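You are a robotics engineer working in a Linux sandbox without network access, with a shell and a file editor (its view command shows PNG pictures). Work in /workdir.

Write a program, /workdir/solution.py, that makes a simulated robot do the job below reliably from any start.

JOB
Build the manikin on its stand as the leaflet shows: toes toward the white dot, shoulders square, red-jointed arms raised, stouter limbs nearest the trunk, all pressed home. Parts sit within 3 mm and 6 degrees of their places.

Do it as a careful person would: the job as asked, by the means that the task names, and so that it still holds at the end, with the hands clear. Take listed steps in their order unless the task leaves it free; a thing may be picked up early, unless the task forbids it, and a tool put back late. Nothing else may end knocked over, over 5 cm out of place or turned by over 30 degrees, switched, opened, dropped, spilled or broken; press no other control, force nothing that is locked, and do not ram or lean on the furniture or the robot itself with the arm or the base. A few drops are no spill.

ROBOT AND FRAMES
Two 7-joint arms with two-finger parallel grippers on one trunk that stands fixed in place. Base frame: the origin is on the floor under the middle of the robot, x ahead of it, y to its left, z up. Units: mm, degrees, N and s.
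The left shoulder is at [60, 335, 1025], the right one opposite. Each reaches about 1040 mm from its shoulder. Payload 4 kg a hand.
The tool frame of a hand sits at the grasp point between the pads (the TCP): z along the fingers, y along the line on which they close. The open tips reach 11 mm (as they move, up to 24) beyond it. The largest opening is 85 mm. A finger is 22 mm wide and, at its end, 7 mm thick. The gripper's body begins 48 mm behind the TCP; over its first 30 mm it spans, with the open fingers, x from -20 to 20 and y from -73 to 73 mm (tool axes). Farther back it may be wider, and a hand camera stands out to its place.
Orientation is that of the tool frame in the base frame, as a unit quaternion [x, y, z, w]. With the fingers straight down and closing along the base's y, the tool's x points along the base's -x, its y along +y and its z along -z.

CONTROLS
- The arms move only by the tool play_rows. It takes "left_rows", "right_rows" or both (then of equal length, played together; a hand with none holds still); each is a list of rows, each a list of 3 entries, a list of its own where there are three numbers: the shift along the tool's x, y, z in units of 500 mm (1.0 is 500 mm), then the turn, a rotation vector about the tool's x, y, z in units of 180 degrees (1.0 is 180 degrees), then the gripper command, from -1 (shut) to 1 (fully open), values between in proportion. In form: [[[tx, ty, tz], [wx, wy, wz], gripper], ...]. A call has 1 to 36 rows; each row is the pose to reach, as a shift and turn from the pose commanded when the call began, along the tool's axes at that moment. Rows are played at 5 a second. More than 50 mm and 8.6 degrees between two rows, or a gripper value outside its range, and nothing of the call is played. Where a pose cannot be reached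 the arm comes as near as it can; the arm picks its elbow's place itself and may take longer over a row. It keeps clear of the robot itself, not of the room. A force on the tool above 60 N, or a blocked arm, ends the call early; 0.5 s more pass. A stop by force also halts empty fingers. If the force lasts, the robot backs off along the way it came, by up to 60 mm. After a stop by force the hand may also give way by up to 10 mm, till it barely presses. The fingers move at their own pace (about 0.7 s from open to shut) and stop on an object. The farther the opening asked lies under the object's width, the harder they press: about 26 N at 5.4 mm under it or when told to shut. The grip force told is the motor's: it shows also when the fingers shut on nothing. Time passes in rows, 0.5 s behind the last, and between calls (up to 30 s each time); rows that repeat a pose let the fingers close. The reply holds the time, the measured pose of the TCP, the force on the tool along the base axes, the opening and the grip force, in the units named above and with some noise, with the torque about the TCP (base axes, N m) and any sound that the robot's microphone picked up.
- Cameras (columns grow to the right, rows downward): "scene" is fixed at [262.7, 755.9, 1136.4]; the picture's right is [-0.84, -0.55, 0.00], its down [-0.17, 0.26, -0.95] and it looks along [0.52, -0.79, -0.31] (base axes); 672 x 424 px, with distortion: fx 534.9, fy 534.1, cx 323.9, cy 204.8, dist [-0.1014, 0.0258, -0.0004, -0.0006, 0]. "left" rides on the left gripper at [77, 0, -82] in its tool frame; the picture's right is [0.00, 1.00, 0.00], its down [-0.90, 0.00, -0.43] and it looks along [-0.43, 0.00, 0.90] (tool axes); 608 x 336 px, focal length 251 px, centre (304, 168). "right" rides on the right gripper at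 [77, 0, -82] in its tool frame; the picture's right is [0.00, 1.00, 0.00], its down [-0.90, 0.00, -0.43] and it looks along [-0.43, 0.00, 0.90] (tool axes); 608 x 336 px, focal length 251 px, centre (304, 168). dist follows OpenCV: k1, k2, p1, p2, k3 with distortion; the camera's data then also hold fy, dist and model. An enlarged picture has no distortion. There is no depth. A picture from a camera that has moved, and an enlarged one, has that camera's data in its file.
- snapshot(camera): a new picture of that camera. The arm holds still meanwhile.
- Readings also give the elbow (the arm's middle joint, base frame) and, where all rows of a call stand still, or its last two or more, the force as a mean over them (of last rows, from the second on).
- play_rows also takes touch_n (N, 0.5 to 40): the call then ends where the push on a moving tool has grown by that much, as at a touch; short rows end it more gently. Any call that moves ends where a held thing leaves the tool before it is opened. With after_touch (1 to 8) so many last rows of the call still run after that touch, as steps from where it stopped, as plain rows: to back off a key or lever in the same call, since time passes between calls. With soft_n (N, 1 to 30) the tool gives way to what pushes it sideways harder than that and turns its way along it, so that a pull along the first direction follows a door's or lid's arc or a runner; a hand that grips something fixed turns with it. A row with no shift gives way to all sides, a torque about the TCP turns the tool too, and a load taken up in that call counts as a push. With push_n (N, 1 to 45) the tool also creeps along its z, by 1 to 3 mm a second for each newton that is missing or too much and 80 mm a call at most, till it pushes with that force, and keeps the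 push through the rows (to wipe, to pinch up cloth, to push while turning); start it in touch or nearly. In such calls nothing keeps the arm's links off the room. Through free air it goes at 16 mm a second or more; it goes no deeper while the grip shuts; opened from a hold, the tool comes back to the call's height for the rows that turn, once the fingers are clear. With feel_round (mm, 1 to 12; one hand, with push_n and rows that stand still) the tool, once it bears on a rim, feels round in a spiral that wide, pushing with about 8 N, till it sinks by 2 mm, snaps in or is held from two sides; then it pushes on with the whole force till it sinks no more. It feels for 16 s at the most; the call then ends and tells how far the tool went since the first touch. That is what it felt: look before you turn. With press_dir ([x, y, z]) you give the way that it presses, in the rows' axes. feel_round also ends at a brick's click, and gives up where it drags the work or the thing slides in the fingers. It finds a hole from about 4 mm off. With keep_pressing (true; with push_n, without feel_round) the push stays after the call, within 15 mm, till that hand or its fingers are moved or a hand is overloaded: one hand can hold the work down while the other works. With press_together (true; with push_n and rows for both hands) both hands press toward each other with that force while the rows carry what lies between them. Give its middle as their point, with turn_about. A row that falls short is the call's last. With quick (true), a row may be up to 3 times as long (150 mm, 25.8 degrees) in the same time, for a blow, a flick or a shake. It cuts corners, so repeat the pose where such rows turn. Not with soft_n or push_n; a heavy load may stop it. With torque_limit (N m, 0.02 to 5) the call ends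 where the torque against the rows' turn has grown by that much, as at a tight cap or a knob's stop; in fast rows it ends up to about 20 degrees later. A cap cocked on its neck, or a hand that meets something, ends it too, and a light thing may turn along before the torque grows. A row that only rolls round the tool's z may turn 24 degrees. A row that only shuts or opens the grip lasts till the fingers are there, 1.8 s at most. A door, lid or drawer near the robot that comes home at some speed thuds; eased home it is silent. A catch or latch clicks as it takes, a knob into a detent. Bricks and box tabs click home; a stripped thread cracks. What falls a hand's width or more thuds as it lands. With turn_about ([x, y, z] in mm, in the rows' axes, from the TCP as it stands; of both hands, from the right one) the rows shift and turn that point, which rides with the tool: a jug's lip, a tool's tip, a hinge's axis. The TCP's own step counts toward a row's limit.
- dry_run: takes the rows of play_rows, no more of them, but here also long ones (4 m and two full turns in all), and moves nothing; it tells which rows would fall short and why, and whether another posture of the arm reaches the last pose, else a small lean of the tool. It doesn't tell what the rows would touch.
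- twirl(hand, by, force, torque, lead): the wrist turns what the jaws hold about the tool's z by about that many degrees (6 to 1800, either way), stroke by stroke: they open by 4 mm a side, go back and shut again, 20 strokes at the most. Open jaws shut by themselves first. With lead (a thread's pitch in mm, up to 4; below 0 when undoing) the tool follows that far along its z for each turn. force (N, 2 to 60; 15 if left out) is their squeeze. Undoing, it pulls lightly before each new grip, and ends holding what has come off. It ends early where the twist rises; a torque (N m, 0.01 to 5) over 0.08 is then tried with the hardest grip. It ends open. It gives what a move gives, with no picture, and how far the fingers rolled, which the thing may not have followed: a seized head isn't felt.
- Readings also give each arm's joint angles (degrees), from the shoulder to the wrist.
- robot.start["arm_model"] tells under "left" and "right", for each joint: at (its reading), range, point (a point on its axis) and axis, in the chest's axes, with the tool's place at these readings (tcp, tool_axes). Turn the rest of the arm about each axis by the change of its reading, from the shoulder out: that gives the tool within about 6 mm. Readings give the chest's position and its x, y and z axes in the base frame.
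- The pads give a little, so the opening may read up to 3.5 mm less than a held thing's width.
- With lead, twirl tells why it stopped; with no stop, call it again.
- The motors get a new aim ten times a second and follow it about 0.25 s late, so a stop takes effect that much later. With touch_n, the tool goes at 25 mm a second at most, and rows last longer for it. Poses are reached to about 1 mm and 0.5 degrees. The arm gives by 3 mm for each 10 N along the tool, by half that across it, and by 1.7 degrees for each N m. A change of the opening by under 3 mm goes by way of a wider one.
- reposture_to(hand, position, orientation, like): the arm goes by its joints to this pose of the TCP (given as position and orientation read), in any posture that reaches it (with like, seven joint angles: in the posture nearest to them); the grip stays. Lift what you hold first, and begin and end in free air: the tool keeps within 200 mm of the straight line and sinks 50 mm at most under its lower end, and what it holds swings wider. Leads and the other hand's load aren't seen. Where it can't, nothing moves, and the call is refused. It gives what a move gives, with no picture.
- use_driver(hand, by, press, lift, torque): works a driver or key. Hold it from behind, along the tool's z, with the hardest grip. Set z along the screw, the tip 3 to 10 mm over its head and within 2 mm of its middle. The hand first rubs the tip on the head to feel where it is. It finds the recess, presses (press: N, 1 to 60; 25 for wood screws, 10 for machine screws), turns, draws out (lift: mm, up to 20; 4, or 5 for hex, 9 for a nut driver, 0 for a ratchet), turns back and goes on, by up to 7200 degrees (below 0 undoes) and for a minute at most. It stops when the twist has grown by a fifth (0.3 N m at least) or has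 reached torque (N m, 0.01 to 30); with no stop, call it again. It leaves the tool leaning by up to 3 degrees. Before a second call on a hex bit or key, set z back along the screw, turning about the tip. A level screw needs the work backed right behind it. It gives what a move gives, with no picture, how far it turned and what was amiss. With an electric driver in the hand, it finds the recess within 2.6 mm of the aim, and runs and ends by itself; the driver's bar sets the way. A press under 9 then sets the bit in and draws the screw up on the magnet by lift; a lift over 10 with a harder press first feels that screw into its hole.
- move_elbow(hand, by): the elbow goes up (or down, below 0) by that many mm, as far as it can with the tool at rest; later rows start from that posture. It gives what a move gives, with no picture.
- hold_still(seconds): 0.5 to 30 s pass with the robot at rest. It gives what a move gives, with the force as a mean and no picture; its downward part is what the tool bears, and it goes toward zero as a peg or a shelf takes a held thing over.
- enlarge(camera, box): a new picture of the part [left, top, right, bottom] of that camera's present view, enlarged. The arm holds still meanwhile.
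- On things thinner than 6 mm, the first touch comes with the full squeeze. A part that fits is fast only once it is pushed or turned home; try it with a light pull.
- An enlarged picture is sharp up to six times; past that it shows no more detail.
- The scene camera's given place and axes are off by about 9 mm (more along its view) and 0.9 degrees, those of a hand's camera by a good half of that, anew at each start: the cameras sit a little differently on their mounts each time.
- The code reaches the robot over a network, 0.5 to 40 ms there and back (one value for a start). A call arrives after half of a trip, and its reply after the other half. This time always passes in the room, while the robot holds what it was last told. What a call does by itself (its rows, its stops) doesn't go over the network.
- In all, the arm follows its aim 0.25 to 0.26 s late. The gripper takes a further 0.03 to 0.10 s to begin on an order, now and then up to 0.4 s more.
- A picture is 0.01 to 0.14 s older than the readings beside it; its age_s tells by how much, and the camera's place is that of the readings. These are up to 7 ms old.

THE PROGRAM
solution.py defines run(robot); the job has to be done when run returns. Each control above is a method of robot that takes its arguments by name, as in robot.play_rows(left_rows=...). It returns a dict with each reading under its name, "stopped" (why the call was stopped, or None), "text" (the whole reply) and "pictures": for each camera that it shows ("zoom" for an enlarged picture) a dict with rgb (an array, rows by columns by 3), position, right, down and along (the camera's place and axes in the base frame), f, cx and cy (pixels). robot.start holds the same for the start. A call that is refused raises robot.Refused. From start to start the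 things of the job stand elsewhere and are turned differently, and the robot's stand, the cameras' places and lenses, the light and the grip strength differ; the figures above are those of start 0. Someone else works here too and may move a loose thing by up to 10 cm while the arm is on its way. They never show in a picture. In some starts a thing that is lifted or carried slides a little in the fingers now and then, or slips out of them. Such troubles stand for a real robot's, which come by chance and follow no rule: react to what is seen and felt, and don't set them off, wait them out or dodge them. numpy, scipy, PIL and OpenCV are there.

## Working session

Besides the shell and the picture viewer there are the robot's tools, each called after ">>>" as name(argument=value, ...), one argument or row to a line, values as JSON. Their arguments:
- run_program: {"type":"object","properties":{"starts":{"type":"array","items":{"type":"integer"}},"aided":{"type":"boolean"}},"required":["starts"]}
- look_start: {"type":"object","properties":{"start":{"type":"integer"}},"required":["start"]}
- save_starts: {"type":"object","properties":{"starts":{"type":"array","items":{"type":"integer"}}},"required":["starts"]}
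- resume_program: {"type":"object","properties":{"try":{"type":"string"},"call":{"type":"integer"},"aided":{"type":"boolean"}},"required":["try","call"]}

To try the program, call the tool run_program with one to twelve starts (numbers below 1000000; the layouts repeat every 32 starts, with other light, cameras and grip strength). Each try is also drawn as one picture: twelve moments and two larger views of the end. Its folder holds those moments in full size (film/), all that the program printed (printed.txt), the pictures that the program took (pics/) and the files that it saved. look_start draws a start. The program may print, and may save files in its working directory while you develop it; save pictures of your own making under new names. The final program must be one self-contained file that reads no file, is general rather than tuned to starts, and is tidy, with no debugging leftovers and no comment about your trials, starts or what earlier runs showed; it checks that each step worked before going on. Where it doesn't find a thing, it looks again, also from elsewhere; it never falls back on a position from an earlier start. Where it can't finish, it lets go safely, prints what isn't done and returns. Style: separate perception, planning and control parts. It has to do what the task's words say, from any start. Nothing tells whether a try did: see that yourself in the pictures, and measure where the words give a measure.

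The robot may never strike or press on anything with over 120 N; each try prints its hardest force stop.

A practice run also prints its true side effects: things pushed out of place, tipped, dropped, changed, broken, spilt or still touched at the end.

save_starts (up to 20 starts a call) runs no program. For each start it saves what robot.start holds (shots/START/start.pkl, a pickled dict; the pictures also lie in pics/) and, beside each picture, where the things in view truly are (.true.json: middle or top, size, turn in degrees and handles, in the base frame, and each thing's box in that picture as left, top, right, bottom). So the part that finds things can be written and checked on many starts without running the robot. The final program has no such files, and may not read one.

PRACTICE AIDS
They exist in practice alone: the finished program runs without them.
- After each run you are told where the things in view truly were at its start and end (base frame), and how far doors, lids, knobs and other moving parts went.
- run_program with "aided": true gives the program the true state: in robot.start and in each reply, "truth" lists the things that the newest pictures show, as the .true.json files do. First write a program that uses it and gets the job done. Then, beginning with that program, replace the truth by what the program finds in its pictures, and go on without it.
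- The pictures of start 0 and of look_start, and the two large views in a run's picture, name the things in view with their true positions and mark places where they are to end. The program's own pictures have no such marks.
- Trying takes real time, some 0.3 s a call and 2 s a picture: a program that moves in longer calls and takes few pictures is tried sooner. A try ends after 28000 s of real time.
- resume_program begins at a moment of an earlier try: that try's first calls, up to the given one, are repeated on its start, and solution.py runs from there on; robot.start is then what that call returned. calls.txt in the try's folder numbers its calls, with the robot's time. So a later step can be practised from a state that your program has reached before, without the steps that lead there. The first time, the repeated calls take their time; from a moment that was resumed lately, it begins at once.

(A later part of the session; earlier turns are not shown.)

>>> run_program(
  starts=[32,33,44,45,46,47,48,49,50,51,36,37],
)

```text
start 32: the program ran to its end; ended at 733 s after 635 calls; force stops 0; side effects: none; picture: runs/034_start32/film.png
truly, at the start (base frame, mm): manikin stand middle [765.0, -31.0, 753.0], turned -111.0 degrees; manikin hip block middle [745.0, 263.0, 764.0], turned -82.0 degrees; manikin foot middle [665.0, 202.0, 759.0], turned -82.0 degrees; manikin shin middle [757.0, 174.0, 775.0], turned -82.0 degrees; manikin thigh middle [733.0, 353.0, 779.0], turned -82.0 degrees; manikin foot middle [692.0, -207.0, 759.0], turned -95.0 degrees; manikin shin middle [778.0, -224.0, 775.0], turned -95.0 degrees; manikin thigh middle [762.0, -404.0, 779.0], turned -95.0 degrees; manikin waist ball middle [659.0, 302.0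, 760.0], turned -82.0 degrees; manikin chest middle [770.0, -314.0, 772.0], turned -95.0 degrees; manikin head middle [686.0, -357.0, 767.0], turned -95.0 degrees; manikin upper arm middle [679.0, 154.0, 771.0], turned -82.0 degrees; manikin forearm middle [652.0, 352.0, 768.0], turned -82.0 degrees; manikin hand middle [665.0, 253.0, 762.0], turned -82.0 degrees; manikin upper arm middle [691.0, -307.0, 771.0], turned -95.0 degrees; manikin forearm middle [682.0, -407.0, 768.0], turned -95.0 degrees
truly, at the end (base frame, mm): manikin stand middle [765.0, -31.0, 753.0], turned -111.0 degrees; manikin hip block middle [771.0, -33.0, 876.0], turned -111.0 degrees; manikin foot middle [768.0, -19.0, 769.0], turned -111.0 degrees; manikin shin middle [775.0, -22.0, 797.0], turned -103.0 degrees; manikin thigh middle [775.0, -22.0, 846.0], turned -113.0 degrees; manikin foot middle [759.0, -43.0, 769.0], turned -111.0 degrees; manikin shin middle [766.0, -45.0, 797.0], turned -46.0 degrees; manikin thigh middle [766.0, -45.0, 846.0], turned -26.0 degrees; manikin waist ball middle [771.0, -33.0, 894.0], turned -124.0 degrees; manikin chest middle [771.0, -33.0, 921.0], turned -111.0 degrees; manikin head middle [771.0, -33.0, 955.0], turned -77.0 degrees; manikin upper arm middle [780.0, -9.0, 954.0], turned -133.0 degrees; manikin forearm middle [761.0, -58.0, 988.0], turned -135.0 degrees; manikin hand middle [780.0, -9.0, 1013.0], turned -110.0 degrees; manikin upper arm middle [761.0, -58.0, 954.0], turned -27.0 degrees; manikin forearm middle [780.0, -9.0, 988.0], turned -55.0 degrees
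The manikin is built.

start 33: the program ran to its end; ended at 2829 s after 2714 calls; force stops 0; side effects: mk thigh0 on the floor; picture: runs/034_start33/film.png
truly, at the start (base frame, mm): manikin stand middle [755.0, -56.0, 753.0], turned -92.0 degrees; manikin hip block middle [756.0, 286.0, 764.0], turned -81.0 degrees; manikin foot middle [678.0, 223.0, 759.0], turned -81.0 degrees; manikin shin middle [771.0, 197.0, 775.0], turned -81.0 degrees; manikin thigh middle [742.0, 375.0, 779.0], turned -81.0 degrees; manikin foot middle [671.0, -202.0, 759.0], turned -93.0 degrees; manikin shin middle [757.0, -217.0, 775.0], turned -93.0 degrees; manikin thigh middle [748.0, -397.0, 779.0], turned -93.0 degrees; manikin waist ball middle [669.0, 323.0, 760.0], turned -81.0 degrees; manikin chest middle [753.0, -307.0, 772.0], turned -93.0 degrees; manikin head middle [670.0, -352.0, 767.0], turned -93.0 degrees; manikin upper arm middle [693.0, 174.0, 771.0], turned -81.0 degrees; manikin forearm middle [661.0, 372.0, 768.0], turned -81.0 degrees; manikin hand middle [677.0, 273.0, 762.0], turned -81.0 degrees; manikin upper arm middle [673.0, -303.0, 771.0], turned -93.0 degrees; manikin forearm middle [668.0, -402.0, 768.0], turned -93.0 degrees
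truly, at the end (base frame, mm): manikin stand middle [755.0, -56.0, 753.0], turned -92.0 degrees; manikin hip block middle [756.0, 286.0, 764.0], turned -81.0 degrees; manikin foot middle [754.0, -43.0, 769.0], turned -92.0 degrees; manikin shin middle [761.0, -68.0, 797.0], turned -103.0 degrees; manikin foot middle [753.0, -68.0, 769.0], turned -93.0 degrees; manikin shin middle [762.0, -43.0, 797.0], turned 143.0 degrees; manikin thigh middle [762.0, -43.0, 846.0], turned 19.0 degrees; manikin chest middle [753.0, -307.0, 772.0], turned -93.0 degrees; manikin head middle [670.0, -352.0, 767.0], turned -93.0 degrees; manikin upper arm middle [693.0, 175.0, 771.0], turned -81.0 degrees; manikin hand middle [677.0, 273.0, 762.0], turned -81.0 degrees; manikin upper arm middle [672.0, -303.0, 771.0], turned -92.0 degrees; manikin forearm middle [668.0, -402.0, 768.0], turned -93.0 degrees; manikin hand middle [653.0, -214.0, 753.0], turned -42.0 degrees; manikin parts board middle [713.0, -305.0, 748.0], turned -93.0 degrees; manikin parts board middle [717.0, 280.0, 748.0], turned -81.0 degrees
Looking again: the shin slipped out of the fingers.
Looking again: the shin slipped out of the fingers.
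Looking again: the thigh slipped out of the fingers.
Looking again: the thigh slipped out of the fingers.
Looking again: the thigh was laid out for a better grasp.
Looking again: no thigh is to be seen.
Looking again: no thigh is to be seen.
Looking again: no thigh is to be seen.
Looking again: no thigh is to be seen.
Looking again: no thigh is to be seen.
Looking again: no thigh is to be seen.
Looking again: no thigh is to be seen.
Looking again: no thigh is to be seen.
Looking again: no thigh is to be seen.
Not done: one thigh is not mounted; one hip block is not mounted; one waist ball is not mounted; one chest is not mounted; one head is not mounted; one upper arm is not mounted; one upper arm is not mounted; one forearm is not mounted; one forearm is not mounted; one hand is not mounted; one hand is not mounted.

start 44: the program ran to its end; ended at 1057 s after 962 calls; force stops 0; side effects: none; picture: runs/034_start44/film.png
truly, at the start (base frame, mm): manikin stand middle [735.0, -44.0, 753.0], turned -87.0 degrees; manikin hip block middle [758.0, 288.0, 764.0], turned -85.0 degrees; manikin foot middle [676.0, 231.0, 759.0], turned -85.0 degrees; manikin shin middle [766.0, 199.0, 775.0], turned -85.0 degrees; manikin thigh middle [751.0, 378.0, 779.0], turned -85.0 degrees; manikin foot middle [681.0, -173.0, 759.0], turned -101.0 degrees; manikin shin middle [765.0, -199.0, 775.0], turned -101.0 degrees; manikin thigh middle [732.0, -376.0, 779.0], turned -101.0 degrees; manikin waist ball middle [674.0, 331.0, 760.0], turned -85.0 degrees; manikin chest middle [748.0, -287.0, 772.0], turned -101.0 degrees; manikin head middle [660.0, -321.0, 767.0], turned -101.0 degrees; manikin upper arm middle [687.0, 182.0, 771.0], turned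 -85.0 degrees; manikin forearm middle [670.0, 381.0, 768.0], turned -85.0 degrees; manikin hand middle [679.0, 282.0, 762.0], turned -85.0 degrees; manikin upper arm middle [670.0, -272.0, 771.0], turned -101.0 degrees; manikin forearm middle [651.0, -371.0, 768.0], turned -101.0 degrees
truly, at the end (base frame, mm): manikin stand middle [735.0, -44.0, 753.0], turned -86.0 degrees; manikin hip block middle [741.0, -44.0, 876.0], turned -86.0 degrees; manikin foot middle [733.0, -32.0, 769.0], turned -86.0 degrees; manikin shin middle [740.0, -31.0, 797.0], turned -151.0 degrees; manikin thigh middle [740.0, -31.0, 846.0], turned -160.0 degrees; manikin foot middle [735.0, -57.0, 769.0], turned -86.0 degrees; manikin shin middle [742.0, -56.0, 797.0], turned -86.0 degrees; manikin thigh middle [742.0, -56.0, 846.0], turned -77.0 degrees; manikin waist ball middle [741.0, -44.0, 894.0], turned -129.0 degrees; manikin chest middle [741.0, -44.0, 921.0], turned -86.0 degrees; manikin head middle [741.0, -44.0, 955.0], turned -67.0 degrees; manikin upper arm middle [739.0, -17.0, 954.0], turned -141.0 degrees; manikin forearm middle [743.0, -70.0, 988.0], turned -131.0 degrees; manikin hand middle [739.0, -17.0, 1013.0], turned -86.0 degrees; manikin forearm middle [739.0, -17.0, 988.0], turned -56.0 degrees; manikin hand middle [743.0, -70.0, 1013.0], turned -82.0 degrees
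RESEAT hand 1.9 True
Looking again: the right arm finds no posture for its way.
Looking again: the right arm finds no posture for its way.
Looking again: the hand was put down to be taken anew.
The manikin is built.

start 45: the program ran to its end; ended at 832 s after 713 calls; force stops 0; side effects: none; picture: runs/034_start45/film.png
truly, at the start (base frame, mm): manikin stand middle [774.0, 20.0, 753.0], turned -88.0 degrees; manikin hip block middle [764.0, 294.0, 764.0], turned -88.0 degrees; manikin foot middle [678.0, 242.0, 759.0], turned -88.0 degrees; manikin shin middle [766.0, 204.0, 775.0], turned -88.0 degrees; manikin thigh middle [761.0, 384.0, 779.0], turned -88.0 degrees; manikin foot middle [691.0, -174.0, 759.0], turned -110.0 degrees; manikin shin middle [770.0, -213.0, 775.0], turned -110.0 degrees; manikin thigh middle [710.0, -383.0, 779.0], turned -110.0 degrees; manikin waist ball middle [682.0, 342.0, 760.0], turned -88.0 degrees; manikin chest middle [740.0, -298.0, 772.0], turned -110.0 degrees; manikin head middle [647.0, -318.0, 767.0], turned -110.0 degrees; manikin upper arm middle [687.0, 192.0, 771.0], turned -88.0 degrees; manikin forearm middle [681.0, 392.0, 768.0], turned -88.0 degrees; manikin hand middle [684.0, 292.0, 762.0], turned -88.0 degrees; manikin upper arm middle [664.0, -271.0, 771.0], turned -110.0 degrees; manikin forearm middle [631.0, -365.0, 768.0], turned -110.0 degrees
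truly, at the end (base frame, mm): manikin stand middle [774.0, 20.0, 753.0], turned -88.0 degrees; manikin hip block middle [780.0, 19.0, 876.0], turned -88.0 degrees; manikin foot middle [772.0, 32.0, 769.0], turned -86.0 degrees; manikin shin middle [779.0, 32.0, 797.0], turned -146.0 degrees; manikin thigh middle [779.0, 32.0, 846.0], turned -106.0 degrees; manikin foot middle [773.0, 7.0, 769.0], turned -88.0 degrees; manikin shin middle [780.0, 7.0, 797.0], turned -98.0 degrees; manikin thigh middle [780.0, 7.0, 846.0], turned -103.0 degrees; manikin waist ball middle [780.0, 19.0, 894.0], turned -101.0 degrees; manikin chest middle [780.0, 19.0, 921.0], turned -88.0 degrees; manikin head middle [780.0, 20.0, 954.0], turned -67.0 degrees; manikin upper arm middle [779.0, 46.0, 954.0], turned -145.0 degrees; manikin forearm middle [779.0, 46.0, 988.0], turned -118.0 degrees; manikin hand middle [779.0, 46.0, 1013.0], turned -88.0 degrees; manikin upper arm middle [781.0, -7.0, 954.0], turned -59.0 degrees; manikin forearm middle [781.0, -7.0, 988.0], turned -86.0 degrees
Looking again: the thigh slipped out of the fingers.
The manikin is built.

start 46: the program ran to its end; ended at 423 s after 330 calls; force stops 0; side effects: none; picture: runs/034_start46/film.png
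truly, at the start (base frame, mm): manikin stand middle [731.0, -47.0, 753.0], turned -97.0 degrees; manikin hip block middle [740.0, 280.0, 764.0], turned -75.0 degrees; manikin foot middle [669.0, 209.0, 759.0], turned -75.0 degrees; manikin shin middle [763.0, 193.0, 775.0], turned -75.0 degrees; manikin thigh middle [716.0, 367.0, 779.0], turned -75.0 degrees; manikin foot middle [648.0, -206.0, 759.0], turned -77.0 degrees; manikin shin middle [736.0, -197.0, 775.0], turned -77.0 degrees; manikin thigh middle [775.0, -372.0, 779.0], turned -77.0 degrees; manikin waist ball middle [649.0, 307.0, 760.0], turned -75.0 degrees; manikin chest middle [755.0, -285.0, 772.0], turned -77.0 degrees; manikin head middle [688.0, -351.0, 767.0], turned -77.0 degrees; manikin upper arm middle [689.0, 162.0, 771.0], turned -75.0 degrees; manikin forearm middle [636.0, 355.0, 768.0], turned -75.0 degrees; manikin hand middle [662.0, 259.0, 762.0], turned -75.0 degrees; manikin upper arm middle [677.0, -302.0, 771.0], turned -77.0 degrees; manikin forearm middle [699.0, -400.0, 768.0], turned -77.0 degrees
truly, at the end (base frame, mm): manikin stand middle [731.0, -47.0, 753.0], turned -97.0 degrees; manikin hip block middle [740.0, 280.0, 764.0], turned -75.0 degrees; manikin foot middle [669.0, 209.0, 759.0], turned -75.0 degrees; manikin shin middle [763.0, 193.0, 775.0], turned -75.0 degrees; manikin thigh middle [716.0, 367.0, 779.0], turned -75.0 degrees; manikin foot middle [648.0, -206.0, 759.0], turned -77.0 degrees; manikin shin middle [736.0, -197.0, 775.0], turned -77.0 degrees; manikin thigh middle [775.0, -372.0, 779.0], turned -77.0 degrees; manikin waist ball middle [649.0, 307.0, 760.0], turned -75.0 degrees; manikin chest middle [755.0, -285.0, 772.0], turned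 -77.0 degrees; manikin head middle [688.0, -351.0, 767.0], turned -77.0 degrees; manikin upper arm middle [689.0, 162.0, 771.0], turned -75.0 degrees; manikin forearm middle [636.0, 355.0, 768.0], turned -75.0 degrees; manikin hand middle [662.0, 259.0, 762.0], turned -75.0 degrees; manikin upper arm middle [677.0, -302.0, 771.0], turned -77.0 degrees; manikin forearm middle [699.0, -400.0, 768.0], turned -77.0 degrees
Looking again: the stand was not seen from all round.
Looking again: the stand was not seen from all round.
Looking again: the stand was not seen from all round.
Looking again: the stand was not seen from all round.
Looking again: the stand was not seen from all round.
Looking again: the stand was not seen from all round.
Looking again: the stand was not seen from all round.
Looking again: the stand was not seen from all round.
Looking again: the stand was not seen from all round.
Not done: the stand was not found.

start 47: the program ran to its end; ended at 830 s after 727 calls; force stops 0; side effects: none; picture: runs/034_start47/film.png
truly, at the start (base frame, mm): manikin stand middle [744.0, -53.0, 753.0], turned -113.0 degrees; manikin hip block middle [756.0, 267.0, 764.0], turned -97.0 degrees; manikin foot middle [663.0, 228.0, 759.0], turned -97.0 degrees; manikin shin middle [745.0, 177.0, 775.0], turned -97.0 degrees; manikin thigh middle [767.0, 356.0, 779.0], turned -97.0 degrees; manikin foot middle [688.0, -198.0, 759.0], turned -94.0 degrees; manikin shin middle [774.0, -215.0, 775.0], turned -94.0 degrees; manikin thigh middle [760.0, -395.0, 779.0], turned -94.0 degrees; manikin waist ball middle [683.0, 326.0, 760.0], turned -97.0 degrees; manikin chest middle [767.0, -305.0, 772.0], turned -94.0 degrees; manikin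 head middle [683.0, -348.0, 767.0], turned -94.0 degrees; manikin upper arm middle [664.0, 177.0, 771.0], turned -97.0 degrees; manikin forearm middle [689.0, 376.0, 768.0], turned -97.0 degrees; manikin hand middle [676.0, 277.0, 762.0], turned -97.0 degrees; manikin upper arm middle [687.0, -299.0, 771.0], turned -94.0 degrees; manikin forearm middle [679.0, -398.0, 768.0], turned -94.0 degrees
truly, at the end (base frame, mm): manikin stand middle [744.0, -53.0, 753.0], turned -113.0 degrees; manikin hip block middle [749.0, -56.0, 876.0], turned -113.0 degrees; manikin foot middle [748.0, -41.0, 769.0], turned -113.0 degrees; manikin shin middle [754.0, -44.0, 797.0], turned -120.0 degrees; manikin thigh middle [754.0, -44.0, 846.0], turned -131.0 degrees; manikin foot middle [738.0, -64.0, 769.0], turned -113.0 degrees; manikin shin middle [744.0, -67.0, 797.0], turned -48.0 degrees; manikin thigh middle [744.0, -67.0, 846.0], turned -38.0 degrees; manikin waist ball middle [749.0, -56.0, 894.0], turned -131.0 degrees; manikin chest middle [749.0, -56.0, 921.0], turned -113.0 degrees; manikin head middle [750.0, -55.0, 955.0], turned -89.0 degrees; manikin upper arm middle [760.0, -31.0, 954.0], turned -160.0 degrees; manikin forearm middle [739.0, -80.0, 988.0], turned -140.0 degrees; manikin hand middle [739.0, -80.0, 1013.0], turned -113.0 degrees; manikin upper arm middle [739.0, -80.0, 954.0], turned -29.0 degrees; manikin forearm middle [760.0, -31.0, 988.0], turned -56.0 degrees
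RESEAT hand -0.5 True
RESEAT hand -0.6 True
The manikin is built.

start 48: the program ran to its end; ended at 711 s after 608 calls; force stops 0; side effects: none; picture: runs/034_start48/film.png
truly, at the start (base frame, mm): manikin stand middle [754.0, 17.0, 753.0], turned -124.0 degrees; manikin hip block middle [759.0, 282.0, 764.0], turned -100.0 degrees; manikin foot middle [664.0, 248.0, 759.0], turned -100.0 degrees; manikin shin middle [743.0, 193.0, 775.0], turned -100.0 degrees; manikin thigh middle [775.0, 370.0, 779.0], turned -100.0 degrees; manikin foot middle [682.0, -193.0, 759.0], turned -94.0 degrees; manikin shin middle [768.0, -209.0, 775.0], turned -94.0 degrees; manikin thigh middle [757.0, -389.0, 779.0], turned -94.0 degrees; manikin waist ball middle [689.0, 345.0, 760.0], turned -100.0 degrees; manikin chest middle [763.0, -299.0, 772.0], turned -94.0 degrees; manikin head middle [680.0, -344.0, 767.0], turned -94.0 degrees; manikin upper arm middle [663.0, 198.0, 771.0], turned -100.0 degrees; manikin forearm middle [698.0, 394.0, 768.0], turned -100.0 degrees; manikin hand middle [680.0, 296.0, 762.0], turned -100.0 degrees; manikin upper arm middle [683.0, -294.0, 771.0], turned -94.0 degrees; manikin forearm middle [677.0, -393.0, 768.0], turned -94.0 degrees
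truly, at the end (base frame, mm): manikin stand middle [754.0, 17.0, 753.0], turned -124.0 degrees; manikin hip block middle [759.0, 14.0, 876.0], turned -124.0 degrees; manikin foot middle [759.0, 28.0, 769.0], turned -123.0 degrees; manikin shin middle [766.0, 24.0, 797.0], turned -115.0 degrees; manikin thigh middle [766.0, 24.0, 846.0], turned -124.0 degrees; manikin foot middle [746.0, 8.0, 769.0], turned -123.0 degrees; manikin shin middle [752.0, 4.0, 797.0], turned -57.0 degrees; manikin thigh middle [752.0, 4.0, 846.0], turned -38.0 degrees; manikin waist ball middle [759.0, 14.0, 894.0], turned -128.0 degrees; manikin chest middle [759.0, 14.0, 921.0], turned -125.0 degrees; manikin head middle [759.0, 14.0, 954.0], turned -68.0 degrees; manikin upper arm middle [774.0, 35.0, 954.0], turned -154.0 degrees; manikin forearm middle [774.0, 35.0, 988.0], turned -132.0 degrees; manikin hand middle [744.0, -8.0, 1013.0], turned -125.0 degrees; manikin upper arm middle [744.0, -8.0, 954.0], turned -37.0 degrees; manikin forearm middle [744.0, -8.0, 988.0], turned -57.0 degrees
The manikin is built.

start 49: the program ran to its end; ended at 698 s after 609 calls; force stops 0; side effects: none; picture: runs/034_start49/film.png
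truly, at the start (base frame, mm): manikin stand middle [748.0, -10.0, 753.0], turned -107.0 degrees; manikin hip block middle [763.0, 283.0, 764.0], turned -87.0 degrees; manikin foot middle [679.0, 229.0, 759.0], turned -87.0 degrees; manikin shin middle [768.0, 193.0, 775.0], turned -87.0 degrees; manikin thigh middle [759.0, 373.0, 779.0], turned -87.0 degrees; manikin foot middle [690.0, -213.0, 759.0], turned -91.0 degrees; manikin shin middle [778.0, -224.0, 775.0], turned -91.0 degrees; manikin thigh middle [775.0, -404.0, 779.0], turned -91.0 degrees; manikin waist ball middle [681.0, 329.0, 760.0], turned -87.0 degrees; manikin chest middle [776.0, -314.0, 772.0], turned -91.0 degrees; manikin head middle [696.0, -363.0, 767.0], turned -91.0 degrees; manikin upper arm middle [688.0, 179.0, 771.0], turned -87.0 degrees; manikin forearm middle [679.0, 379.0, 768.0], turned -87.0 degrees; manikin hand middle [683.0, 279.0, 762.0], turned -87.0 degrees; manikin upper arm middle [696.0, -313.0, 771.0], turned -91.0 degrees; manikin forearm middle [695.0, -413.0, 768.0], turned -91.0 degrees
truly, at the end (base frame, mm): manikin stand middle [748.0, -10.0, 753.0], turned -107.0 degrees; manikin hip block middle [753.0, -11.0, 876.0], turned -107.0 degrees; manikin foot middle [750.0, 3.0, 769.0], turned -107.0 degrees; manikin shin middle [757.0, 1.0, 797.0], turned -104.0 degrees; manikin thigh middle [757.0, 1.0, 846.0], turned -114.0 degrees; manikin foot middle [743.0, -21.0, 769.0], turned -108.0 degrees; manikin shin middle [750.0, -23.0, 797.0], turned -39.0 degrees; manikin thigh middle [750.0, -23.0, 846.0], turned -18.0 degrees; manikin waist ball middle [753.0, -11.0, 894.0], turned -114.0 degrees; manikin chest middle [753.0, -11.0, 921.0], turned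 -107.0 degrees; manikin head middle [753.0, -11.0, 954.0], turned -68.0 degrees; manikin upper arm middle [761.0, 14.0, 954.0], turned -153.0 degrees; manikin forearm middle [761.0, 14.0, 988.0], turned -125.0 degrees; manikin hand middle [761.0, 14.0, 1013.0], turned -108.0 degrees; manikin upper arm middle [745.0, -37.0, 954.0], turned -18.0 degrees; manikin forearm middle [745.0, -37.0, 988.0], turned -56.0 degrees
The manikin is built.

start 50: the program ran to its end; ended at 1088 s after 985 calls; force stops 0; side effects: none; picture: runs/034_start50/film.png
truly, at the start (base frame, mm): manikin stand middle [756.0, -4.0, 753.0], turned -85.0 degrees; manikin hip block middle [754.0, 283.0, 764.0], turned -83.0 degrees; manikin foot middle [673.0, 223.0, 759.0], turned -83.0 degrees; manikin shin middle [764.0, 193.0, 775.0], turned -83.0 degrees; manikin thigh middle [743.0, 372.0, 779.0], turned -83.0 degrees; manikin foot middle [672.0, -204.0, 759.0], turned -96.0 degrees; manikin shin middle [758.0, -223.0, 775.0], turned -96.0 degrees; manikin thigh middle [740.0, -402.0, 779.0], turned -96.0 degrees; manikin waist ball middle [669.0, 323.0, 760.0], turned -83.0 degrees; manikin chest middle [749.0, -312.0, 772.0], turned -96.0 degrees; manikin head middle [664.0, -354.0, 767.0], turned -96.0 degrees; manikin upper arm middle [686.0, 174.0, 771.0], turned -83.0 degrees; manikin forearm middle [663.0, 373.0, 768.0], turned -83.0 degrees; manikin hand middle [674.0, 274.0, 762.0], turned -83.0 degrees; manikin upper arm middle [669.0, -305.0, 771.0], turned -96.0 degrees; manikin forearm middle [660.0, -404.0, 768.0], turned -96.0 degrees
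truly, at the end (base frame, mm): manikin stand middle [756.0, -4.0, 753.0], turned -85.0 degrees; manikin hip block middle [762.0, -3.0, 876.0], turned -84.0 degrees; manikin foot middle [754.0, 9.0, 769.0], turned -84.0 degrees; manikin shin middle [761.0, 9.0, 797.0], turned -148.0 degrees; manikin thigh middle [761.0, 9.0, 846.0], turned -159.0 degrees; manikin foot middle [756.0, -16.0, 769.0], turned -86.0 degrees; manikin shin middle [763.0, -16.0, 797.0], turned -81.0 degrees; manikin thigh middle [763.0, -16.0, 846.0], turned -61.0 degrees; manikin waist ball middle [762.0, -3.0, 894.0], turned -122.0 degrees; manikin chest middle [762.0, -3.0, 921.0], turned -86.0 degrees; manikin head middle [762.0, -3.0, 956.0], turned -61.0 degrees; manikin upper arm middle [760.0, 23.0, 954.0], turned -139.0 degrees; manikin forearm middle [760.0, 23.0, 988.0], turned -100.0 degrees; manikin hand middle [760.0, 23.0, 1013.0], turned -81.0 degrees; manikin upper arm middle [764.0, -30.0, 954.0], turned -31.0 degrees; manikin forearm middle [764.0, -30.0, 988.0], turned -160.0 degrees
Looking again: the forearm slipped out of the fingers.
Looking again: the forearm slipped out of the fingers.
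Looking again: the fingers missed the forearm.
Looking again: the forearm was laid out for a better grasp.
The manikin is built.

start 51: the program ran to its end; ended at 891 s after 768 calls; force stops 0; side effects: none; picture: runs/034_start51/film.png
truly, at the start (base frame, mm): manikin stand middle [760.0, -1.0, 753.0], turned -116.0 degrees; manikin hip block middle [743.0, 284.0, 764.0], turned -89.0 degrees; manikin foot middle [656.0, 233.0, 759.0], turned -89.0 degrees; manikin shin middle [744.0, 194.0, 775.0], turned -89.0 degrees; manikin thigh middle [742.0, 374.0, 779.0], turned -89.0 degrees; manikin foot middle [673.0, -211.0, 759.0], turned -84.0 degrees; manikin shin middle [761.0, -211.0, 775.0], turned -84.0 degrees; manikin thigh middle [781.0, -390.0, 779.0], turned -84.0 degrees; manikin waist ball middle [662.0, 333.0, 760.0], turned -89.0 degrees; manikin chest middle [771.0, -301.0, 772.0], turned -84.0 degrees; manikin head middle [697.0, -359.0, 767.0], turned -84.0 degrees; manikin upper arm middle [664.0, 183.0, 771.0], turned -89.0 degrees; manikin forearm middle [661.0, 383.0, 768.0], turned -89.0 degrees; manikin hand middle [663.0, 283.0, 762.0], turned -89.0 degrees; manikin upper arm middle [691.0, -310.0, 771.0], turned -84.0 degrees; manikin forearm middle [703.0, -409.0, 768.0], turned -84.0 degrees
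truly, at the end (base frame, mm): manikin stand middle [760.0, -2.0, 753.0], turned -116.0 degrees; manikin hip block middle [765.0, -4.0, 876.0], turned -116.0 degrees; manikin foot middle [764.0, 10.0, 769.0], turned -117.0 degrees; manikin shin middle [771.0, 7.0, 797.0], turned -104.0 degrees; manikin thigh middle [771.0, 7.0, 846.0], turned -116.0 degrees; manikin foot middle [753.0, -12.0, 769.0], turned -117.0 degrees; manikin shin middle [760.0, -16.0, 797.0], turned -55.0 degrees; manikin thigh middle [760.0, -16.0, 846.0], turned -30.0 degrees; manikin waist ball middle [765.0, -4.0, 894.0], turned -96.0 degrees; manikin chest middle [765.0, -4.0, 921.0], turned -116.0 degrees; manikin head middle [765.0, -4.0, 955.0], turned -76.0 degrees; manikin upper arm middle [777.0, 19.0, 954.0], turned -155.0 degrees; manikin forearm middle [777.0, 19.0, 988.0], turned -135.0 degrees; manikin hand middle [777.0, 19.0, 1013.0], turned -101.0 degrees; manikin upper arm middle [753.0, -28.0, 954.0], turned -19.0 degrees; manikin forearm middle [753.0, -28.0, 988.0], turned -50.0 degrees
Looking again: the head slipped out of the fingers.
Not done: one hand is not square and home.

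start 36: the program ran to its end; ended at 819 s after 709 calls; force stops 0; side effects: none; picture: runs/034_start36/film.png
truly, at the start (base frame, mm): manikin stand middle [749.0, -56.0, 753.0], turned -82.0 degrees; manikin hip block middle [740.0, 273.0, 764.0], turned -80.0 degrees; manikin foot middle [663.0, 209.0, 759.0], turned -80.0 degrees; manikin shin middle [756.0, 184.0, 775.0], turned -80.0 degrees; manikin thigh middle [725.0, 362.0, 779.0], turned -80.0 degrees; manikin foot middle [689.0, -209.0, 759.0], turned -94.0 degrees; manikin shin middle [776.0, -225.0, 775.0], turned -94.0 degrees; manikin thigh middle [762.0, -405.0, 779.0], turned -94.0 degrees; manikin waist ball middle [653.0, 309.0, 760.0], turned -80.0 degrees; manikin chest middle [769.0, -315.0, 772.0], turned -94.0 degrees; manikin head middle [686.0, -359.0, 767.0], turned -94.0 degrees; manikin upper arm middle [679.0, 161.0, 771.0], turned -80.0 degrees; manikin forearm middle [644.0, 358.0, 768.0], turned -80.0 degrees; manikin hand middle [661.0, 259.0, 762.0], turned -80.0 degrees; manikin upper arm middle [689.0, -309.0, 771.0], turned -94.0 degrees; manikin forearm middle [682.0, -409.0, 768.0], turned -94.0 degrees
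truly, at the end (base frame, mm): manikin stand middle [750.0, -58.0, 753.0], turned -82.0 degrees; manikin hip block middle [756.0, -58.0, 876.0], turned -82.0 degrees; manikin foot middle [747.0, -46.0, 769.0], turned -82.0 degrees; manikin shin middle [755.0, -45.0, 797.0], turned -143.0 degrees; manikin thigh middle [755.0, -45.0, 846.0], turned -152.0 degrees; manikin foot middle [751.0, -71.0, 769.0], turned -82.0 degrees; manikin shin middle [758.0, -70.0, 797.0], turned -87.0 degrees; manikin thigh middle [758.0, -70.0, 846.0], turned -66.0 degrees; manikin waist ball middle [756.0, -58.0, 894.0], turned -146.0 degrees; manikin chest middle [756.0, -58.0, 921.0], turned -82.0 degrees; manikin head middle [756.0, -58.0, 955.0], turned -76.0 degrees; manikin upper arm middle [752.0, -32.0, 954.0], turned -122.0 degrees; manikin forearm middle [752.0, -32.0, 988.0], turned -91.0 degrees; manikin hand middle [752.0, -32.0, 1013.0], turned -82.0 degrees; manikin upper arm middle [760.0, -84.0, 954.0], turned -15.0 degrees; manikin forearm middle [760.0, -84.0, 988.0], turned -65.0 degrees
The manikin is built.

start 37: the program ran to its end; ended at 734 s after 627 calls; force stops 0; side effects: none; picture: runs/034_start37/film.png
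truly, at the start (base frame, mm): manikin stand middle [752.0, -4.0, 753.0], turned -69.0 degrees; manikin hip block middle [776.0, 267.0, 764.0], turned -92.0 degrees; manikin foot middle [687.0, 220.0, 759.0], turned -92.0 degrees; manikin shin middle [773.0, 177.0, 775.0], turned -92.0 degrees; manikin thigh middle [779.0, 357.0, 779.0], turned -92.0 degrees; manikin foot middle [672.0, -213.0, 759.0], turned -86.0 degrees; manikin shin middle [759.0, -217.0, 775.0], turned -86.0 degrees; manikin thigh middle [771.0, -397.0, 779.0], turned -86.0 degrees; manikin waist ball middle [698.0, 320.0, 760.0], turned -92.0 degrees; manikin chest middle [765.0, -307.0, 772.0], turned -86.0 degrees; manikin head middle [689.0, -362.0, 767.0], turned -86.0 degrees; manikin upper arm middle [693.0, 170.0, 771.0], turned -92.0 degrees; manikin forearm middle [700.0, 370.0, 768.0], turned -92.0 degrees; manikin hand middle [696.0, 270.0, 762.0], turned -92.0 degrees; manikin upper arm middle [686.0, -312.0, 771.0], turned -86.0 degrees; manikin forearm middle [692.0, -412.0, 768.0], turned -86.0 degrees
truly, at the end (base frame, mm): manikin stand middle [752.0, -4.0, 753.0], turned -69.0 degrees; manikin hip block middle [758.0, -2.0, 876.0], turned -69.0 degrees; manikin foot middle [747.0, 7.0, 769.0], turned -70.0 degrees; manikin shin middle [753.0, 10.0, 797.0], turned -141.0 degrees; manikin thigh middle [753.0, 10.0, 846.0], turned -151.0 degrees; manikin foot middle [755.0, -16.0, 769.0], turned -70.0 degrees; manikin shin middle [762.0, -13.0, 797.0], turned -76.0 degrees; manikin thigh middle [762.0, -14.0, 846.0], turned -65.0 degrees; manikin waist ball middle [758.0, -2.0, 894.0], turned -132.0 degrees; manikin chest middle [758.0, -2.0, 921.0], turned -69.0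 degrees; manikin head middle [758.0, -2.0, 955.0], turned -66.0 degrees; manikin upper arm middle [749.0, 23.0, 954.0], turned -150.0 degrees; manikin forearm middle [767.0, -27.0, 988.0], turned -121.0 degrees; manikin hand middle [748.0, 23.0, 1013.0], turned -69.0 degrees; manikin upper arm middle [767.0, -27.0, 954.0], turned -5.0 degrees; manikin forearm middle [749.0, 23.0, 988.0], turned -45.0 degrees
RESEAT hip block -2.1 True
The manikin is built.
```

```bash
cd /workdir; ls runs/034_start46 runs/034_start46/pics | head -30; head -30 runs/034_start46/log.txt | cut -c1-200; head -40 runs/034_start46/calls.txt | cut -c1-150
```

```text
runs/034_start46:
calls.txt
film
film.png
log.txt
pics
printed.txt
solution.py

runs/034_start46/pics:
000_left.json
000_left.png
000_right.json
000_right.png
000_scene.json
000_scene.png
005_left.json
005_left.png
008_zoom.json
008_zoom.png
012_zoom.json
012_zoom.png
015_zoom.json
015_zoom.png
018_right.json
018_right.png
021_zoom.json
021_zoom.png
025_zoom.json
025_zoom.png
  reposture left [ -6.  32. -44.  78.  22.  79. 142.] [ -45.   44.  -61.  143.  152.   48. -128.]
   -> True
  reposture right [-30.  32. -68.  87.  30.  80. 141.] [ -45.   44.  -61.  143.  152.   48. -128.]
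   -> True
Looking again: the stand was not seen from all round.
  reposture left [ -51.   51.  -72.  142.  143.   52. -116.] [ -45.   44.  -61.  143.  152.   48. -128.]
   -> True
  reposture right [ -47.   46.  -64.  142.  150.   49. -124.] [ -45.   44.  -61.  143.  152.   48. -128.]
   -> True
Looking again: the stand was not seen from all round.
  reposture left [ -51.   52.  -72.  142.  144.   53. -115.] [ -45.   44.  -61.  143.  152.   48. -128.]
   -> True
  reposture right [ -48.   48.  -66.  142.  149.   50. -122.] [ -45.   44.  -61.  143.  152.   48. -128.]
   -> True
Looking again: the stand was not seen from all round.
  reposture left [ -50.   51.  -71.  143.  144.   53. -117.] [ -45.   44.  -61.  143.  152.   48. -128.]
   -> True
  reposture right [ -48.   47.  -65.  142.  150.   49. -123.] [ -45.   44.  -61.  143.  152.   48. -128.]
   -> True
Looking again: the stand was not seen from all round.
  reposture left [ -51.   51.  -72.  142.  143.   52. -115.] [ -45.   44.  -61.  143.  152.   48. -128.]
   -> True
  reposture right [ -46.   45.  -64.  143.  150.   49. -126.] [ -45.   44.  -61.  143.  152.   48. -128.]
   -> True
Looking again: the stand was not seen from all round.
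  reposture left [ -49.   51.  -71.  142.  143.   53. -116.] [ -45.   44.  -61.  143.  152.   48. -128.]
   -> True
  reposture right [ -48.   49.  -67.  143.  147.   52. -121.] [ -45.   44.  -61.  143.  152.   48. -128.]
   -> True
Looking again: the stand was not seen from all round.
1 14.6 s reposture_to
2 29.1 s reposture_to
3 29.1 s snapshot
4 29.2 s dry_run
5 31.9 s play_rows
6 31.9 s enlarge
7 32.7 s dry_run
8 34.9 s play_rows
9 34.9 s enlarge
10 35.7 s dry_run
11 38.2 s play_rows
12 38.2 s enlarge
13 41.9 s play_rows
14 41.9 s snapshot
15 41.9 s dry_run
16 44.7 s play_rows
17 44.7 s enlarge
18 45.5 s dry_run
19 48.0 s play_rows
20 48.0 s enlarge
21 48.9 s dry_run
22 51.2 s play_rows
23 51.2 s enlarge
24 52.0 s dry_run
25 55.0 s play_rows
26 55.0 s enlarge
27 55.5 s dry_run
28 59.0 s play_rows
29 59.0 s enlarge
30 59.9 s dry_run
31 63.0 s play_rows
32 63.0 s enlarge
33 63.8 s dry_run
34 66.4 s play_rows
35 66.4 s enlarge
36 69.2 s play_rows
37 70.8 s reposture_to
38 72.2 s reposture_to
39 72.2 s snapshot
40 72.2 s dry_run
```

```bash
cd /workdir; grep -n "PLAN\|RELAY\|RESCUE\|Looking\|FALLEN\|SURVEY\|>>" runs/034_start33/log.txt | head -60 | cut -c1-220
```

```text
24:  FALLEN2 [ 769. -308.  754.] 5 ['chest'] [0.94 0.31 0.13 0.17] ('chest', array([ 753.1, -306.3,  768. ]), 'tilt 0', 'gap 0.5') cpu 25
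25:  SURVEY wanted {} lying []
27:PLAN foot left at [678. 222. 755.] az 9 -2 lean 45 45 w 14.1 cost 1.9 2.8
36:   >> left 170.9 follow  ['heard: snap']
43:PLAN foot right at [ 671. -202.  755.] az -3 -2 lean 45 45 w 14.4 cost 2.4 3.5
52:   >> right 202.6 follow stopped in row 8 (right hand): the force on the tool changed by as muc ['heard: snap']
58:PLAN shin right at [ 757. -217.  770.] az 10 18 lean 45 45 w 14.4 cost 0.2 0.2
62:Looking again: the shin slipped out of the fingers.
63:   >> left 226.5 follow stopped in row 2 (right hand): the held thing left the tool; the comma []
76:  FALLEN24 [ 593. -124.  754.] 5 ['shin'] [0.92 0.56] ('shin', array([ 596.7, -118.3,  745.9]), 'tilt 87', 'gap 0.1') cpu 13
77:  SURVEY wanted {} lying [('shin', array([ 597., -118.,  746.]), 87)]
80:PLAN shin left at [770. 197. 770.] az -10 -32 lean 45 45 w 14.4 cost 0.2 0.2
89:   >> left 305.7 follow  ['heard: snap']
95:PLAN shin left at [ 597. -118.  746.] az 15 -42 lean 42 45 w 14.4 cost 1.8 5.9
99:   >> left 331.3 follow stopped in row 18 (left hand): the held thing left the tool; the comma []
100:Looking again: the shin slipped out of the fingers.
113:  FALLEN39 [611. -75. 754.] 5 ['shin'] [0.85 0.48] ('shin', array([610.4, -98.3, 745.7]), 'tilt 87', 'gap -0.0') cpu 13
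114:  SURVEY wanted {} lying [('shin', array([610., -98., 746.]), 87)]
117:PLAN shin right at [610. -98. 746.] az 64 -32 lean 42 45 w 14.4 cost 1.8 7.2
126:   >> right 419.3 nudge  ['heard: snap']
133:PLAN thigh left at [742. 374. 771.] az 0 -32 lean 45 45 w 19.6 cost 0.2 0.2
137:   >> left 445.4 follow  ['heard: thud']
138:Looking again: the thigh slipped out of the fingers.
139:   >> left 446.1 follow stopped in row 1 (left hand): the held thing left the tool; the comman ['heard: thud, thud']
140:   >> right 448.3 follow  ['heard: thud']
161:  FALLEN56 [564. -13. 754.] 5 ['thigh'] [] None cpu 1
162:  FALLEN57 [ 560. -527.  754.] 5 ['thigh'] [] None cpu 1
164:  FALLEN58 [ 560. -131.  754.] 4 ['thigh'] [] None cpu 1
165:  FALLEN59 [557. 125. 754.] 5 ['thigh'] [] None cpu 1
166:  FALLEN60 [ 556. -289.  754.] 2 ['thigh'] [] None cpu 0
167:  FALLEN61 [555. 366. 754.] 3 ['thigh'] [] None cpu 0
168:  FALLEN62 [552. 301. 754.] 3 ['thigh'] [] None cpu 0
169:  FALLEN63 [ 945. -143.  754.] 5 ['thigh'] [0.4  0.35] None cpu 10
170:  FALLEN64 [ 968. -135.  754.] 5 ['thigh'] [0.23 0.32] None cpu 14
171:  FALLEN65 [995.  11. 754.] 5 ['thigh'] [] None cpu 1
172:  SURVEY wanted {'thigh': 1} lying []
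175:PLAN thigh right at [ 748. -396.  771.] az -10 17 lean 45 45 w 19.6 cost 0.2 0.2
179:   >> right 647.8 follow stopped in row 13 (right hand): the held thing left the tool; the comm []
180:Looking again: the thigh slipped out of the fingers.
198:  FALLEN75 [ 689. -291.  754.] 5 ['thigh', 'hand'] [0.89 0.26 0.39 0.32 0.35 0.27] ('thigh', array([ 691.3, -295.4,  756.9]), 'tilt 85', 'gap -0.0') cpu 35
199:  FALLEN76 [ 689. -291.  754.] 5 ['thigh', 'hand'] [] None cpu 1
200:  FALLEN77 [ 652. -215.  754.] 5 ['thigh', 'hand'] [0.93 0.38 0.92 0.38] ('hand', array([ 653.1, -213.6,  752.5]), 'tilt 96', 'gap -0.3') cpu 21
201:  FALLEN78 [ 652. -215.  754.] 5 ['thigh'] [] None cpu 0
206:  FALLEN79 [564. -10. 754.] 5 ['thigh'] [] None cpu 1
207:  FALLEN80 [ 560. -520.  754.] 5 ['thigh'] [] None cpu 1
209:  FALLEN81 [ 560. -130.  754.] 4 ['thigh'] [] None cpu 0
210:  FALLEN82 [558. 123. 754.] 5 ['thigh'] [] None cpu 1
211:  FALLEN83 [ 556. -288.  754.] 2 ['thigh'] [] None cpu 0
212:  FALLEN84 [552. 300. 754.] 3 ['thigh'] [] None cpu 0
213:  FALLEN85 [ 959. -136.  754.] 5 ['thigh'] [0.34 0.31] None cpu 10
214:  FALLEN86 [995.  11. 754.] 5 ['thigh'] [] None cpu 1
215:  SURVEY wanted {'thigh': 1} lying [('thigh', array([ 691., -295.,  757.]), 85), ('hand', array([ 653., -214.,  752.]), 96)]
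220:PLAN none
221:RESCUE thigh right at [ 691. -295.  757.] to [ 668. -161.  746.] az 60 20 lean 20 w 61 skew 175 cost 2.3
225:   >> right 909.7 follow stopped in row 14 (right hand): the force on the tool changed by as mu []
228:Looking again: the thigh was laid out for a better grasp.
246:  FALLEN96 [ 658. -140.  754.] 5 ['thigh', 'hand'] [0.81 0.32 0.25 0.4  0.26 0.27] ('thigh', array([ 662.5, -139.1,  748.4]), 'tilt 85', 'gap 0.5') cpu 26
247:  FALLEN97 [ 658. -140.  754.] 5 ['thigh', 'hand'] [] None cpu 1
248:  FALLEN98 [ 652. -215.  754.] 5 ['thigh', 'hand'] [0.8  0.37 0.79 0.34] ('hand', array([ 653. , -213.6,  752.5]), 'tilt 94', 'gap 0.0') cpu 16
249:  FALLEN99 [ 652. -215.  754.] 5 ['thigh'] [] None cpu 0
```

```bash
cd /workdir; awk '/PLAN hand/{p=1} p' runs/034_start51/log.txt | cut -c1-200 | head -90
```

```text
PLAN hand right at [662. 282. 761.] az 91 64 lean 45 45 w 8.5 cost 0.2 5.5
  fit120 see_part hand [-0.02  0.28 -0.    0.    0.   -0.4 ] 1.00 [(97, 100)] at [662.02 282.53 747.92] tilt 0.0
  fit121 see_part hand [-0.04  0.12  0.01 -0.    0.   -0.16] 1.00 [(121, 100)] at [661.98 282.65 747.93] tilt 0.0
  fingers right 0 8.7 26.2 [ 0.27 -0.32  0.49] [ 37.  81.  24.  27. 108. -61. -96.] 776.5
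  cannot right [ 37.  80.  25.  27. 108. -63. -98.] 3 right hand would fall short: row 1 (row 1: joint 4 at its end (1 is at the shoulder); short by 78.0 mm and 0.0 degrees; another posture of the arm
  reposture right [  -8.   52.   29.   59.  120. -101.  -55.] [ -2.  56. -46.  49.   6.  50.  45.]
   -> False
  fit122 see_bearers forearm [-0.47 -1.08  0.03  0.    0.    0.  ] 0.99 [(98, 98)] at [776.21  18.34 966.96] tilt 0.0
  fit123 see_bearers forearm [ 0.    0.87  0.01 -0.    0.    0.  ] 0.98 [(60, 98)] at [776.21  19.21 966.94] tilt 0.0
  fit124 register forearm [-0.12  0.18  0.84  0.    0.   -0.  ] 1.00 [(85, 100)] at [776.09  19.39 967.76] tilt 0.0
  fit125 see_held hand [-0.64 -0.66 -0.47  2.7   0.74  0.16] 0.80 [(15, 73), (67, 82)] at [ 763.39   -5.49 1011.2 ] tilt 2.6
  fit126 see_held hand [-0.78 -0.78 -0.18  2.03  3.39  0.54] 0.96 [(15, 86), (67, 98)] at [ 763.51   -4.56 1011.53] tilt 4.0
  above [ 0.14 -0.12  9.98]
   >> right 801.3 nudge  ['heard: snap']
     [ 0.24  0.68 -0.32] [ 0.1 -0.3  3.1] 8.5 1
     unload [-0.2 -0.4  2.2] 8.5 1
  fingers right 12.0 11.6 0.0 [0.05 0.2  0.62] [  25.   54.   34.   44.  114.  -71. -112.] 803.6
  fit127 examine hand [ 0.16  0.02  0.54  0.15  0.22 15.02] 0.96 [(130, 93), (82, 100)] at [776.32  19.26 998.47] tilt 0.3
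  DEV hand (-26.5, 241) 15.0 False
STATE 681 15
PLAN hand right at [ 686. -260.  761.] az 94 64 lean 45 45 w 8.5 cost 0.2 3.0
  fit128 see_part hand [-0.46 -0.18 -0.   -0.    0.    2.78] 1.00 [(98, 100)] at [ 685.16 -260.32  747.93] tilt 0.0
  fit129 see_part hand [ 0.36 -0.01  0.   -0.    0.    0.05] 1.00 [(120, 100)] at [ 685.53 -260.33  747.94] tilt 0.0
  fingers right 0 9.1 25.5 [-0.2   0.08 -0.08] [ -5.  73.  26.  49. 115. -91. -48.] 826.1
  fit130 see_bearers forearm [ 0.26 -0.99  0.02  0.    0.    0.  ] 0.91 [(116, 90)] at [752.74 -29.17 966.95] tilt 0.0
  fit131 see_bearers forearm [ 0.06  0.63  0.    0.   -0.   -0.  ] 0.95 [(19, 94)] at [752.79 -28.54 966.93] tilt 0.0
  fit132 register forearm [-0.18 -0.18  0.5   0.    0.    0.  ] 0.91 [(108, 90)] at [752.61 -28.73 967.42] tilt 0.0
  fit133 see_held hand [-0.4  -0.27  0.35 -0.13 -0.4   0.2 ] 0.95 [(40, 92), (66, 96)] at [ 740.99  -53.78 1012.25] tilt 0.4
  above [ 0.38 -0.11  9.41]
   >> right 841.7 follow  ['heard: snap']
     [ 0.08 -1.71 -0.29] [-0.1 -0.2  2.4] 9.1 1
  fingers right 12.6 12.9 0.0 [-0.16 -0.28  0.32] [ 24.  46.  32.  62. 110. -66. -96.] 844.1
  fit134 examine hand [ 0.05 -0.07  0.63  0.1   0.21  0.76] 0.92 [(137, 90), (31, 100)] at [752.79 -28.59 998.56] tilt 0.2
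  DEV hand (26.5, 241) 0.8 False
  fit135 <genexpr> stand [-0.55 -0.62 -0.   -0.    0.   -0.38] 0.84 [(441, 75), (305, 96)] at [764.09  -5.51 756.93] tilt 0.0
  fit136 examine foot [ 0.38  0.8   0.72 -0.02  0.04  0.4 ] 0.98 [(106, 96), (87, 100)] at [758.88 -15.83 757.65] tilt 0.0
  DEV foot (12.5, 0) -0.7 False
  fit137 examine foot [0.1  0.75 0.45 0.02 0.01 0.39] 0.91 [(103, 95), (77, 84)] at [769.83   6.46 757.38] tilt 0.0
  DEV foot (-12.5, 0) -0.6 False
  fit138 examine shin [ 0.63  0.23 -0.57 -0.08 -0.04  0.  ] 0.96 [(128, 97), (51, 90)] at [759.12 -16.48 769.36] tilt 0.1
  DEV shin (12.5, 13) 0.0 False
  fit139 examine shin [ 0.34  0.85 -0.21 -0.15  0.17 -0.  ] 0.98 [(122, 97), (47, 100)] at [769.98   6.46 769.72] tilt 0.2
  DEV shin (-12.5, 13) 0.0 False
  fit140 examine thigh [ 0.82  0.28  0.04  0.    0.1  -0.  ] 0.94 [(92, 89), (95, 97)] at [759.27 -16.4  813.97] tilt 0.1
  DEV thigh (12.5, 57) 0.0 False
  fit141 examine thigh [ 0.64  0.67  0.19  0.03 -0.02  0.  ] 0.89 [(116, 89), (38, 86)] at [770.35   6.35 814.12] tilt 0.0
  DEV thigh (-12.5, 57) 0.0 False
  fit142 examine hip block [ 0.07  0.72 -0.13 -0.04 -0.06  1.56] 0.98 [(77, 94), (86, 100)] at [764.17  -4.79 859.8 ] tilt 0.1
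  DEV hip block (0, 103) -0.1 False
  fit143 examine waist ball [ 0.28  0.62 -0.32 -0.01  0.   -0.  ] 0.94 [(49, 93), (54, 94)] at [764.37  -4.88 881.6 ] tilt 0.0
  DEV waist ball (0, 125) 0.0 False
  fit144 examine chest [0.42 0.43 0.22 0.09 0.08 0.79] 0.97 [(155, 98), (116, 95)] at [764.49  -5.04 896.15] tilt 0.1
  DEV chest (0, 139) 0.5 False
  fit145 examine head [ 0.44  0.84  0.66 -0.06 -0.1  -0.  ] 0.96 [(173, 96), (84, 95)] at [764.56  -4.69 935.59] tilt 0.1
  DEV head (0, 178) 0.0 False
  fit146 examine upper arm [ 0.45  0.61  0.07 -0.08  0.04 -0.  ] 0.93 [(134, 91), (46, 97)] at [752.83 -28.7  930.  ] tilt 0.1
  DEV upper arm (26.5, 173) 0.0 False
  fit147 examine upper arm [0.55 0.51 0.01 0.03 0.15 0.  ] 0.96 [(113, 96), (14, 92)] at [776.29  18.8  929.94] tilt 0.2
  DEV upper arm (-26.5, 173) 0.0 False
  fit148 examine forearm [ 0.29 -0.02 -0.21 -0.05  0.08 -0.  ] 0.97 [(99, 98), (23, 86)] at [752.67 -29.32 966.72] tilt 0.1
  DEV forearm (26.5, 210) 0.0 False
  fit149 examine forearm [ 0.41  0.2  -0.04 -0.04  0.09  0.  ] 0.97 [(89, 100), (47, 91)] at [776.17  18.46 966.89] tilt 0.1
  DEV forearm (-26.5, 210) 0.0 False
  fit150 examine hand [0.43 0.45 0.4  0.06 0.14 0.72] 0.90 [(128, 90), (60, 90)] at [752.79 -28.82 998.33] tilt 0.2
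  DEV hand (26.5, 241) 1.5 False
  fit151 examine hand [0.46 0.54 0.44 0.07 0.17 1.05] 0.94 [(116, 89), (86, 100)] at [776.21  18.82 998.37] tilt 0.2
  DEV hand (-26.5, 241) 16.1 False
Not done: one hand is not square and home.
REAL 1579 CPU 137
```

```bash
cd /workdir; cat tile.py; P=runs/034_start46/pics; ls $P | grep png | head -20 | tr '\n' ' '; python tile.py v/a.png 3 0.7 $P/005_left.png $P/008_zoom.png $P/012_zoom.png $P/015_zoom.png $P/018_right.png $P/021_zoom.png; R=runs/034_start51; python tile.py v/b.png 1 0.9 $R/fit121.jpg $R/fit126.jpg $R/fit127.jpg; cat t7.py | head -40
```

```text
import sys
from PIL import Image, ImageDraw
def tile(out, files, cols=2, scale=1.0):
    ims=[Image.open(f).convert('RGB') for f in files]
    ims=[i.resize((int(i.width*scale),int(i.height*scale)),Image.LANCZOS) for i in ims]
    w=max(i.width for i in ims); h=max(i.height for i in ims)
    rows=(len(ims)+cols-1)//cols
    o=Image.new('RGB',(w*cols,h*rows))
    for k,i in enumerate(ims):
        ImageDraw.Draw(i).text((3,3),files[k].split('/')[-1],fill=(255,255,0))
        o.paste(i,((k%cols)*w,(k//cols)*h))
    o.save(out)
if __name__=='__main__':
    tile(sys.argv[1],sys.argv[4:],int(sys.argv[2]),float(sys.argv[3]))
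000_left.png 000_right.png 000_scene.png 005_left.png 008_zoom.png 012_zoom.png 015_zoom.png 018_right.png 021_zoom.png 025_zoom.png 028_zoom.png 032_zoom.png 035_zoom.png 039_zoom.png 042_zoom.png 047_left.png 051_zoom.png 054_zoom.png 058_zoom.png 060_right.png import sys, pickle, glob, re
from solution import *
import solution as S
np.set_printoptions(precision=2, suppress=True, linewidth=170)
KINDS = {k.name: k for k in PARTS + [STAND]}
def load(f):
    name, pose, pics, _, mounts, spread, about, wide, others = pickle.load(open(f, 'rb'))
    views = [View(p, Mount(*m)) for p, m in zip(pics, mounts)]
    oth = []
    for n, p, pts in others:
        if n == 'fingers': oth.append(Body(Kind('fingers', 360, *[Piece('black', q) for q in pts.reshape(-1, 8, 3)]), p))
        elif n in KINDS: oth.append(Body(KINDS[n], p))
    return Body(KINDS[name], pose), views, oth, about
def draw(view, b, others, txt):
    im = np.clip(view.rgb, 0, 255).astype(np.uint8).copy()
    o = trace(b, view, others)
    if len(o.points):
        px = view.project(apply(b.pose, o.points)); off, ok = view.edges(px, o.normals, 3); ok &= abs(off) < 2
        for p, k in zip(px, ok): cv2.circle(im, tuple((p * 16).astype(int).tolist()), 12, (0, 255, 0) if k else (255, 0, 255), -1, cv2.LINE_AA, 4)
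    cv2.putText(im, txt, (4, 14), 0, .5, (255, 255, 0), 1, cv2.LINE_AA)
    return im
def firsts(run):
    prev = False
    for l in open(run + '/log.txt'):
        if l.startswith('PLAN'): prev = True; hand = 'L' if ' left ' in l else 'R'
        m = re.match(r'  fit(\d+) see_held', l)
        if m and prev: prev = False; yield f'{run}/fit{int(m[1]):03}.pkl', hand
if __name__ == '__main__':
  for run in sys.argv[1:]:
    for f, hand in firsts(run):
        b, views, oth, about = load(f)
        r = fit(b, views, [1, 0.8, 1, 4, 1.5, 1.5 * (b.kind.period > 0)], oth, about)
        T = views[0].tool; ax = r.body.pose[:3, 2]; jaws = T[:3, 1]
        g = apply(inverse(T) @ r.body.pose, (0, *GRIP_POINTS[b.kind][0]))
        print(f[9:], hand, '%-10s' % b.kind.name, 'y %5.2f roll %5.1f pitch %5.1f' % (g[1], np.degrees(ax @ jaws), np.degrees(ax @ np.cross(jaws, UP))), '%.2f' % r.support, [(len(h), int(100 * h.mean())) for h in r.hits])
```

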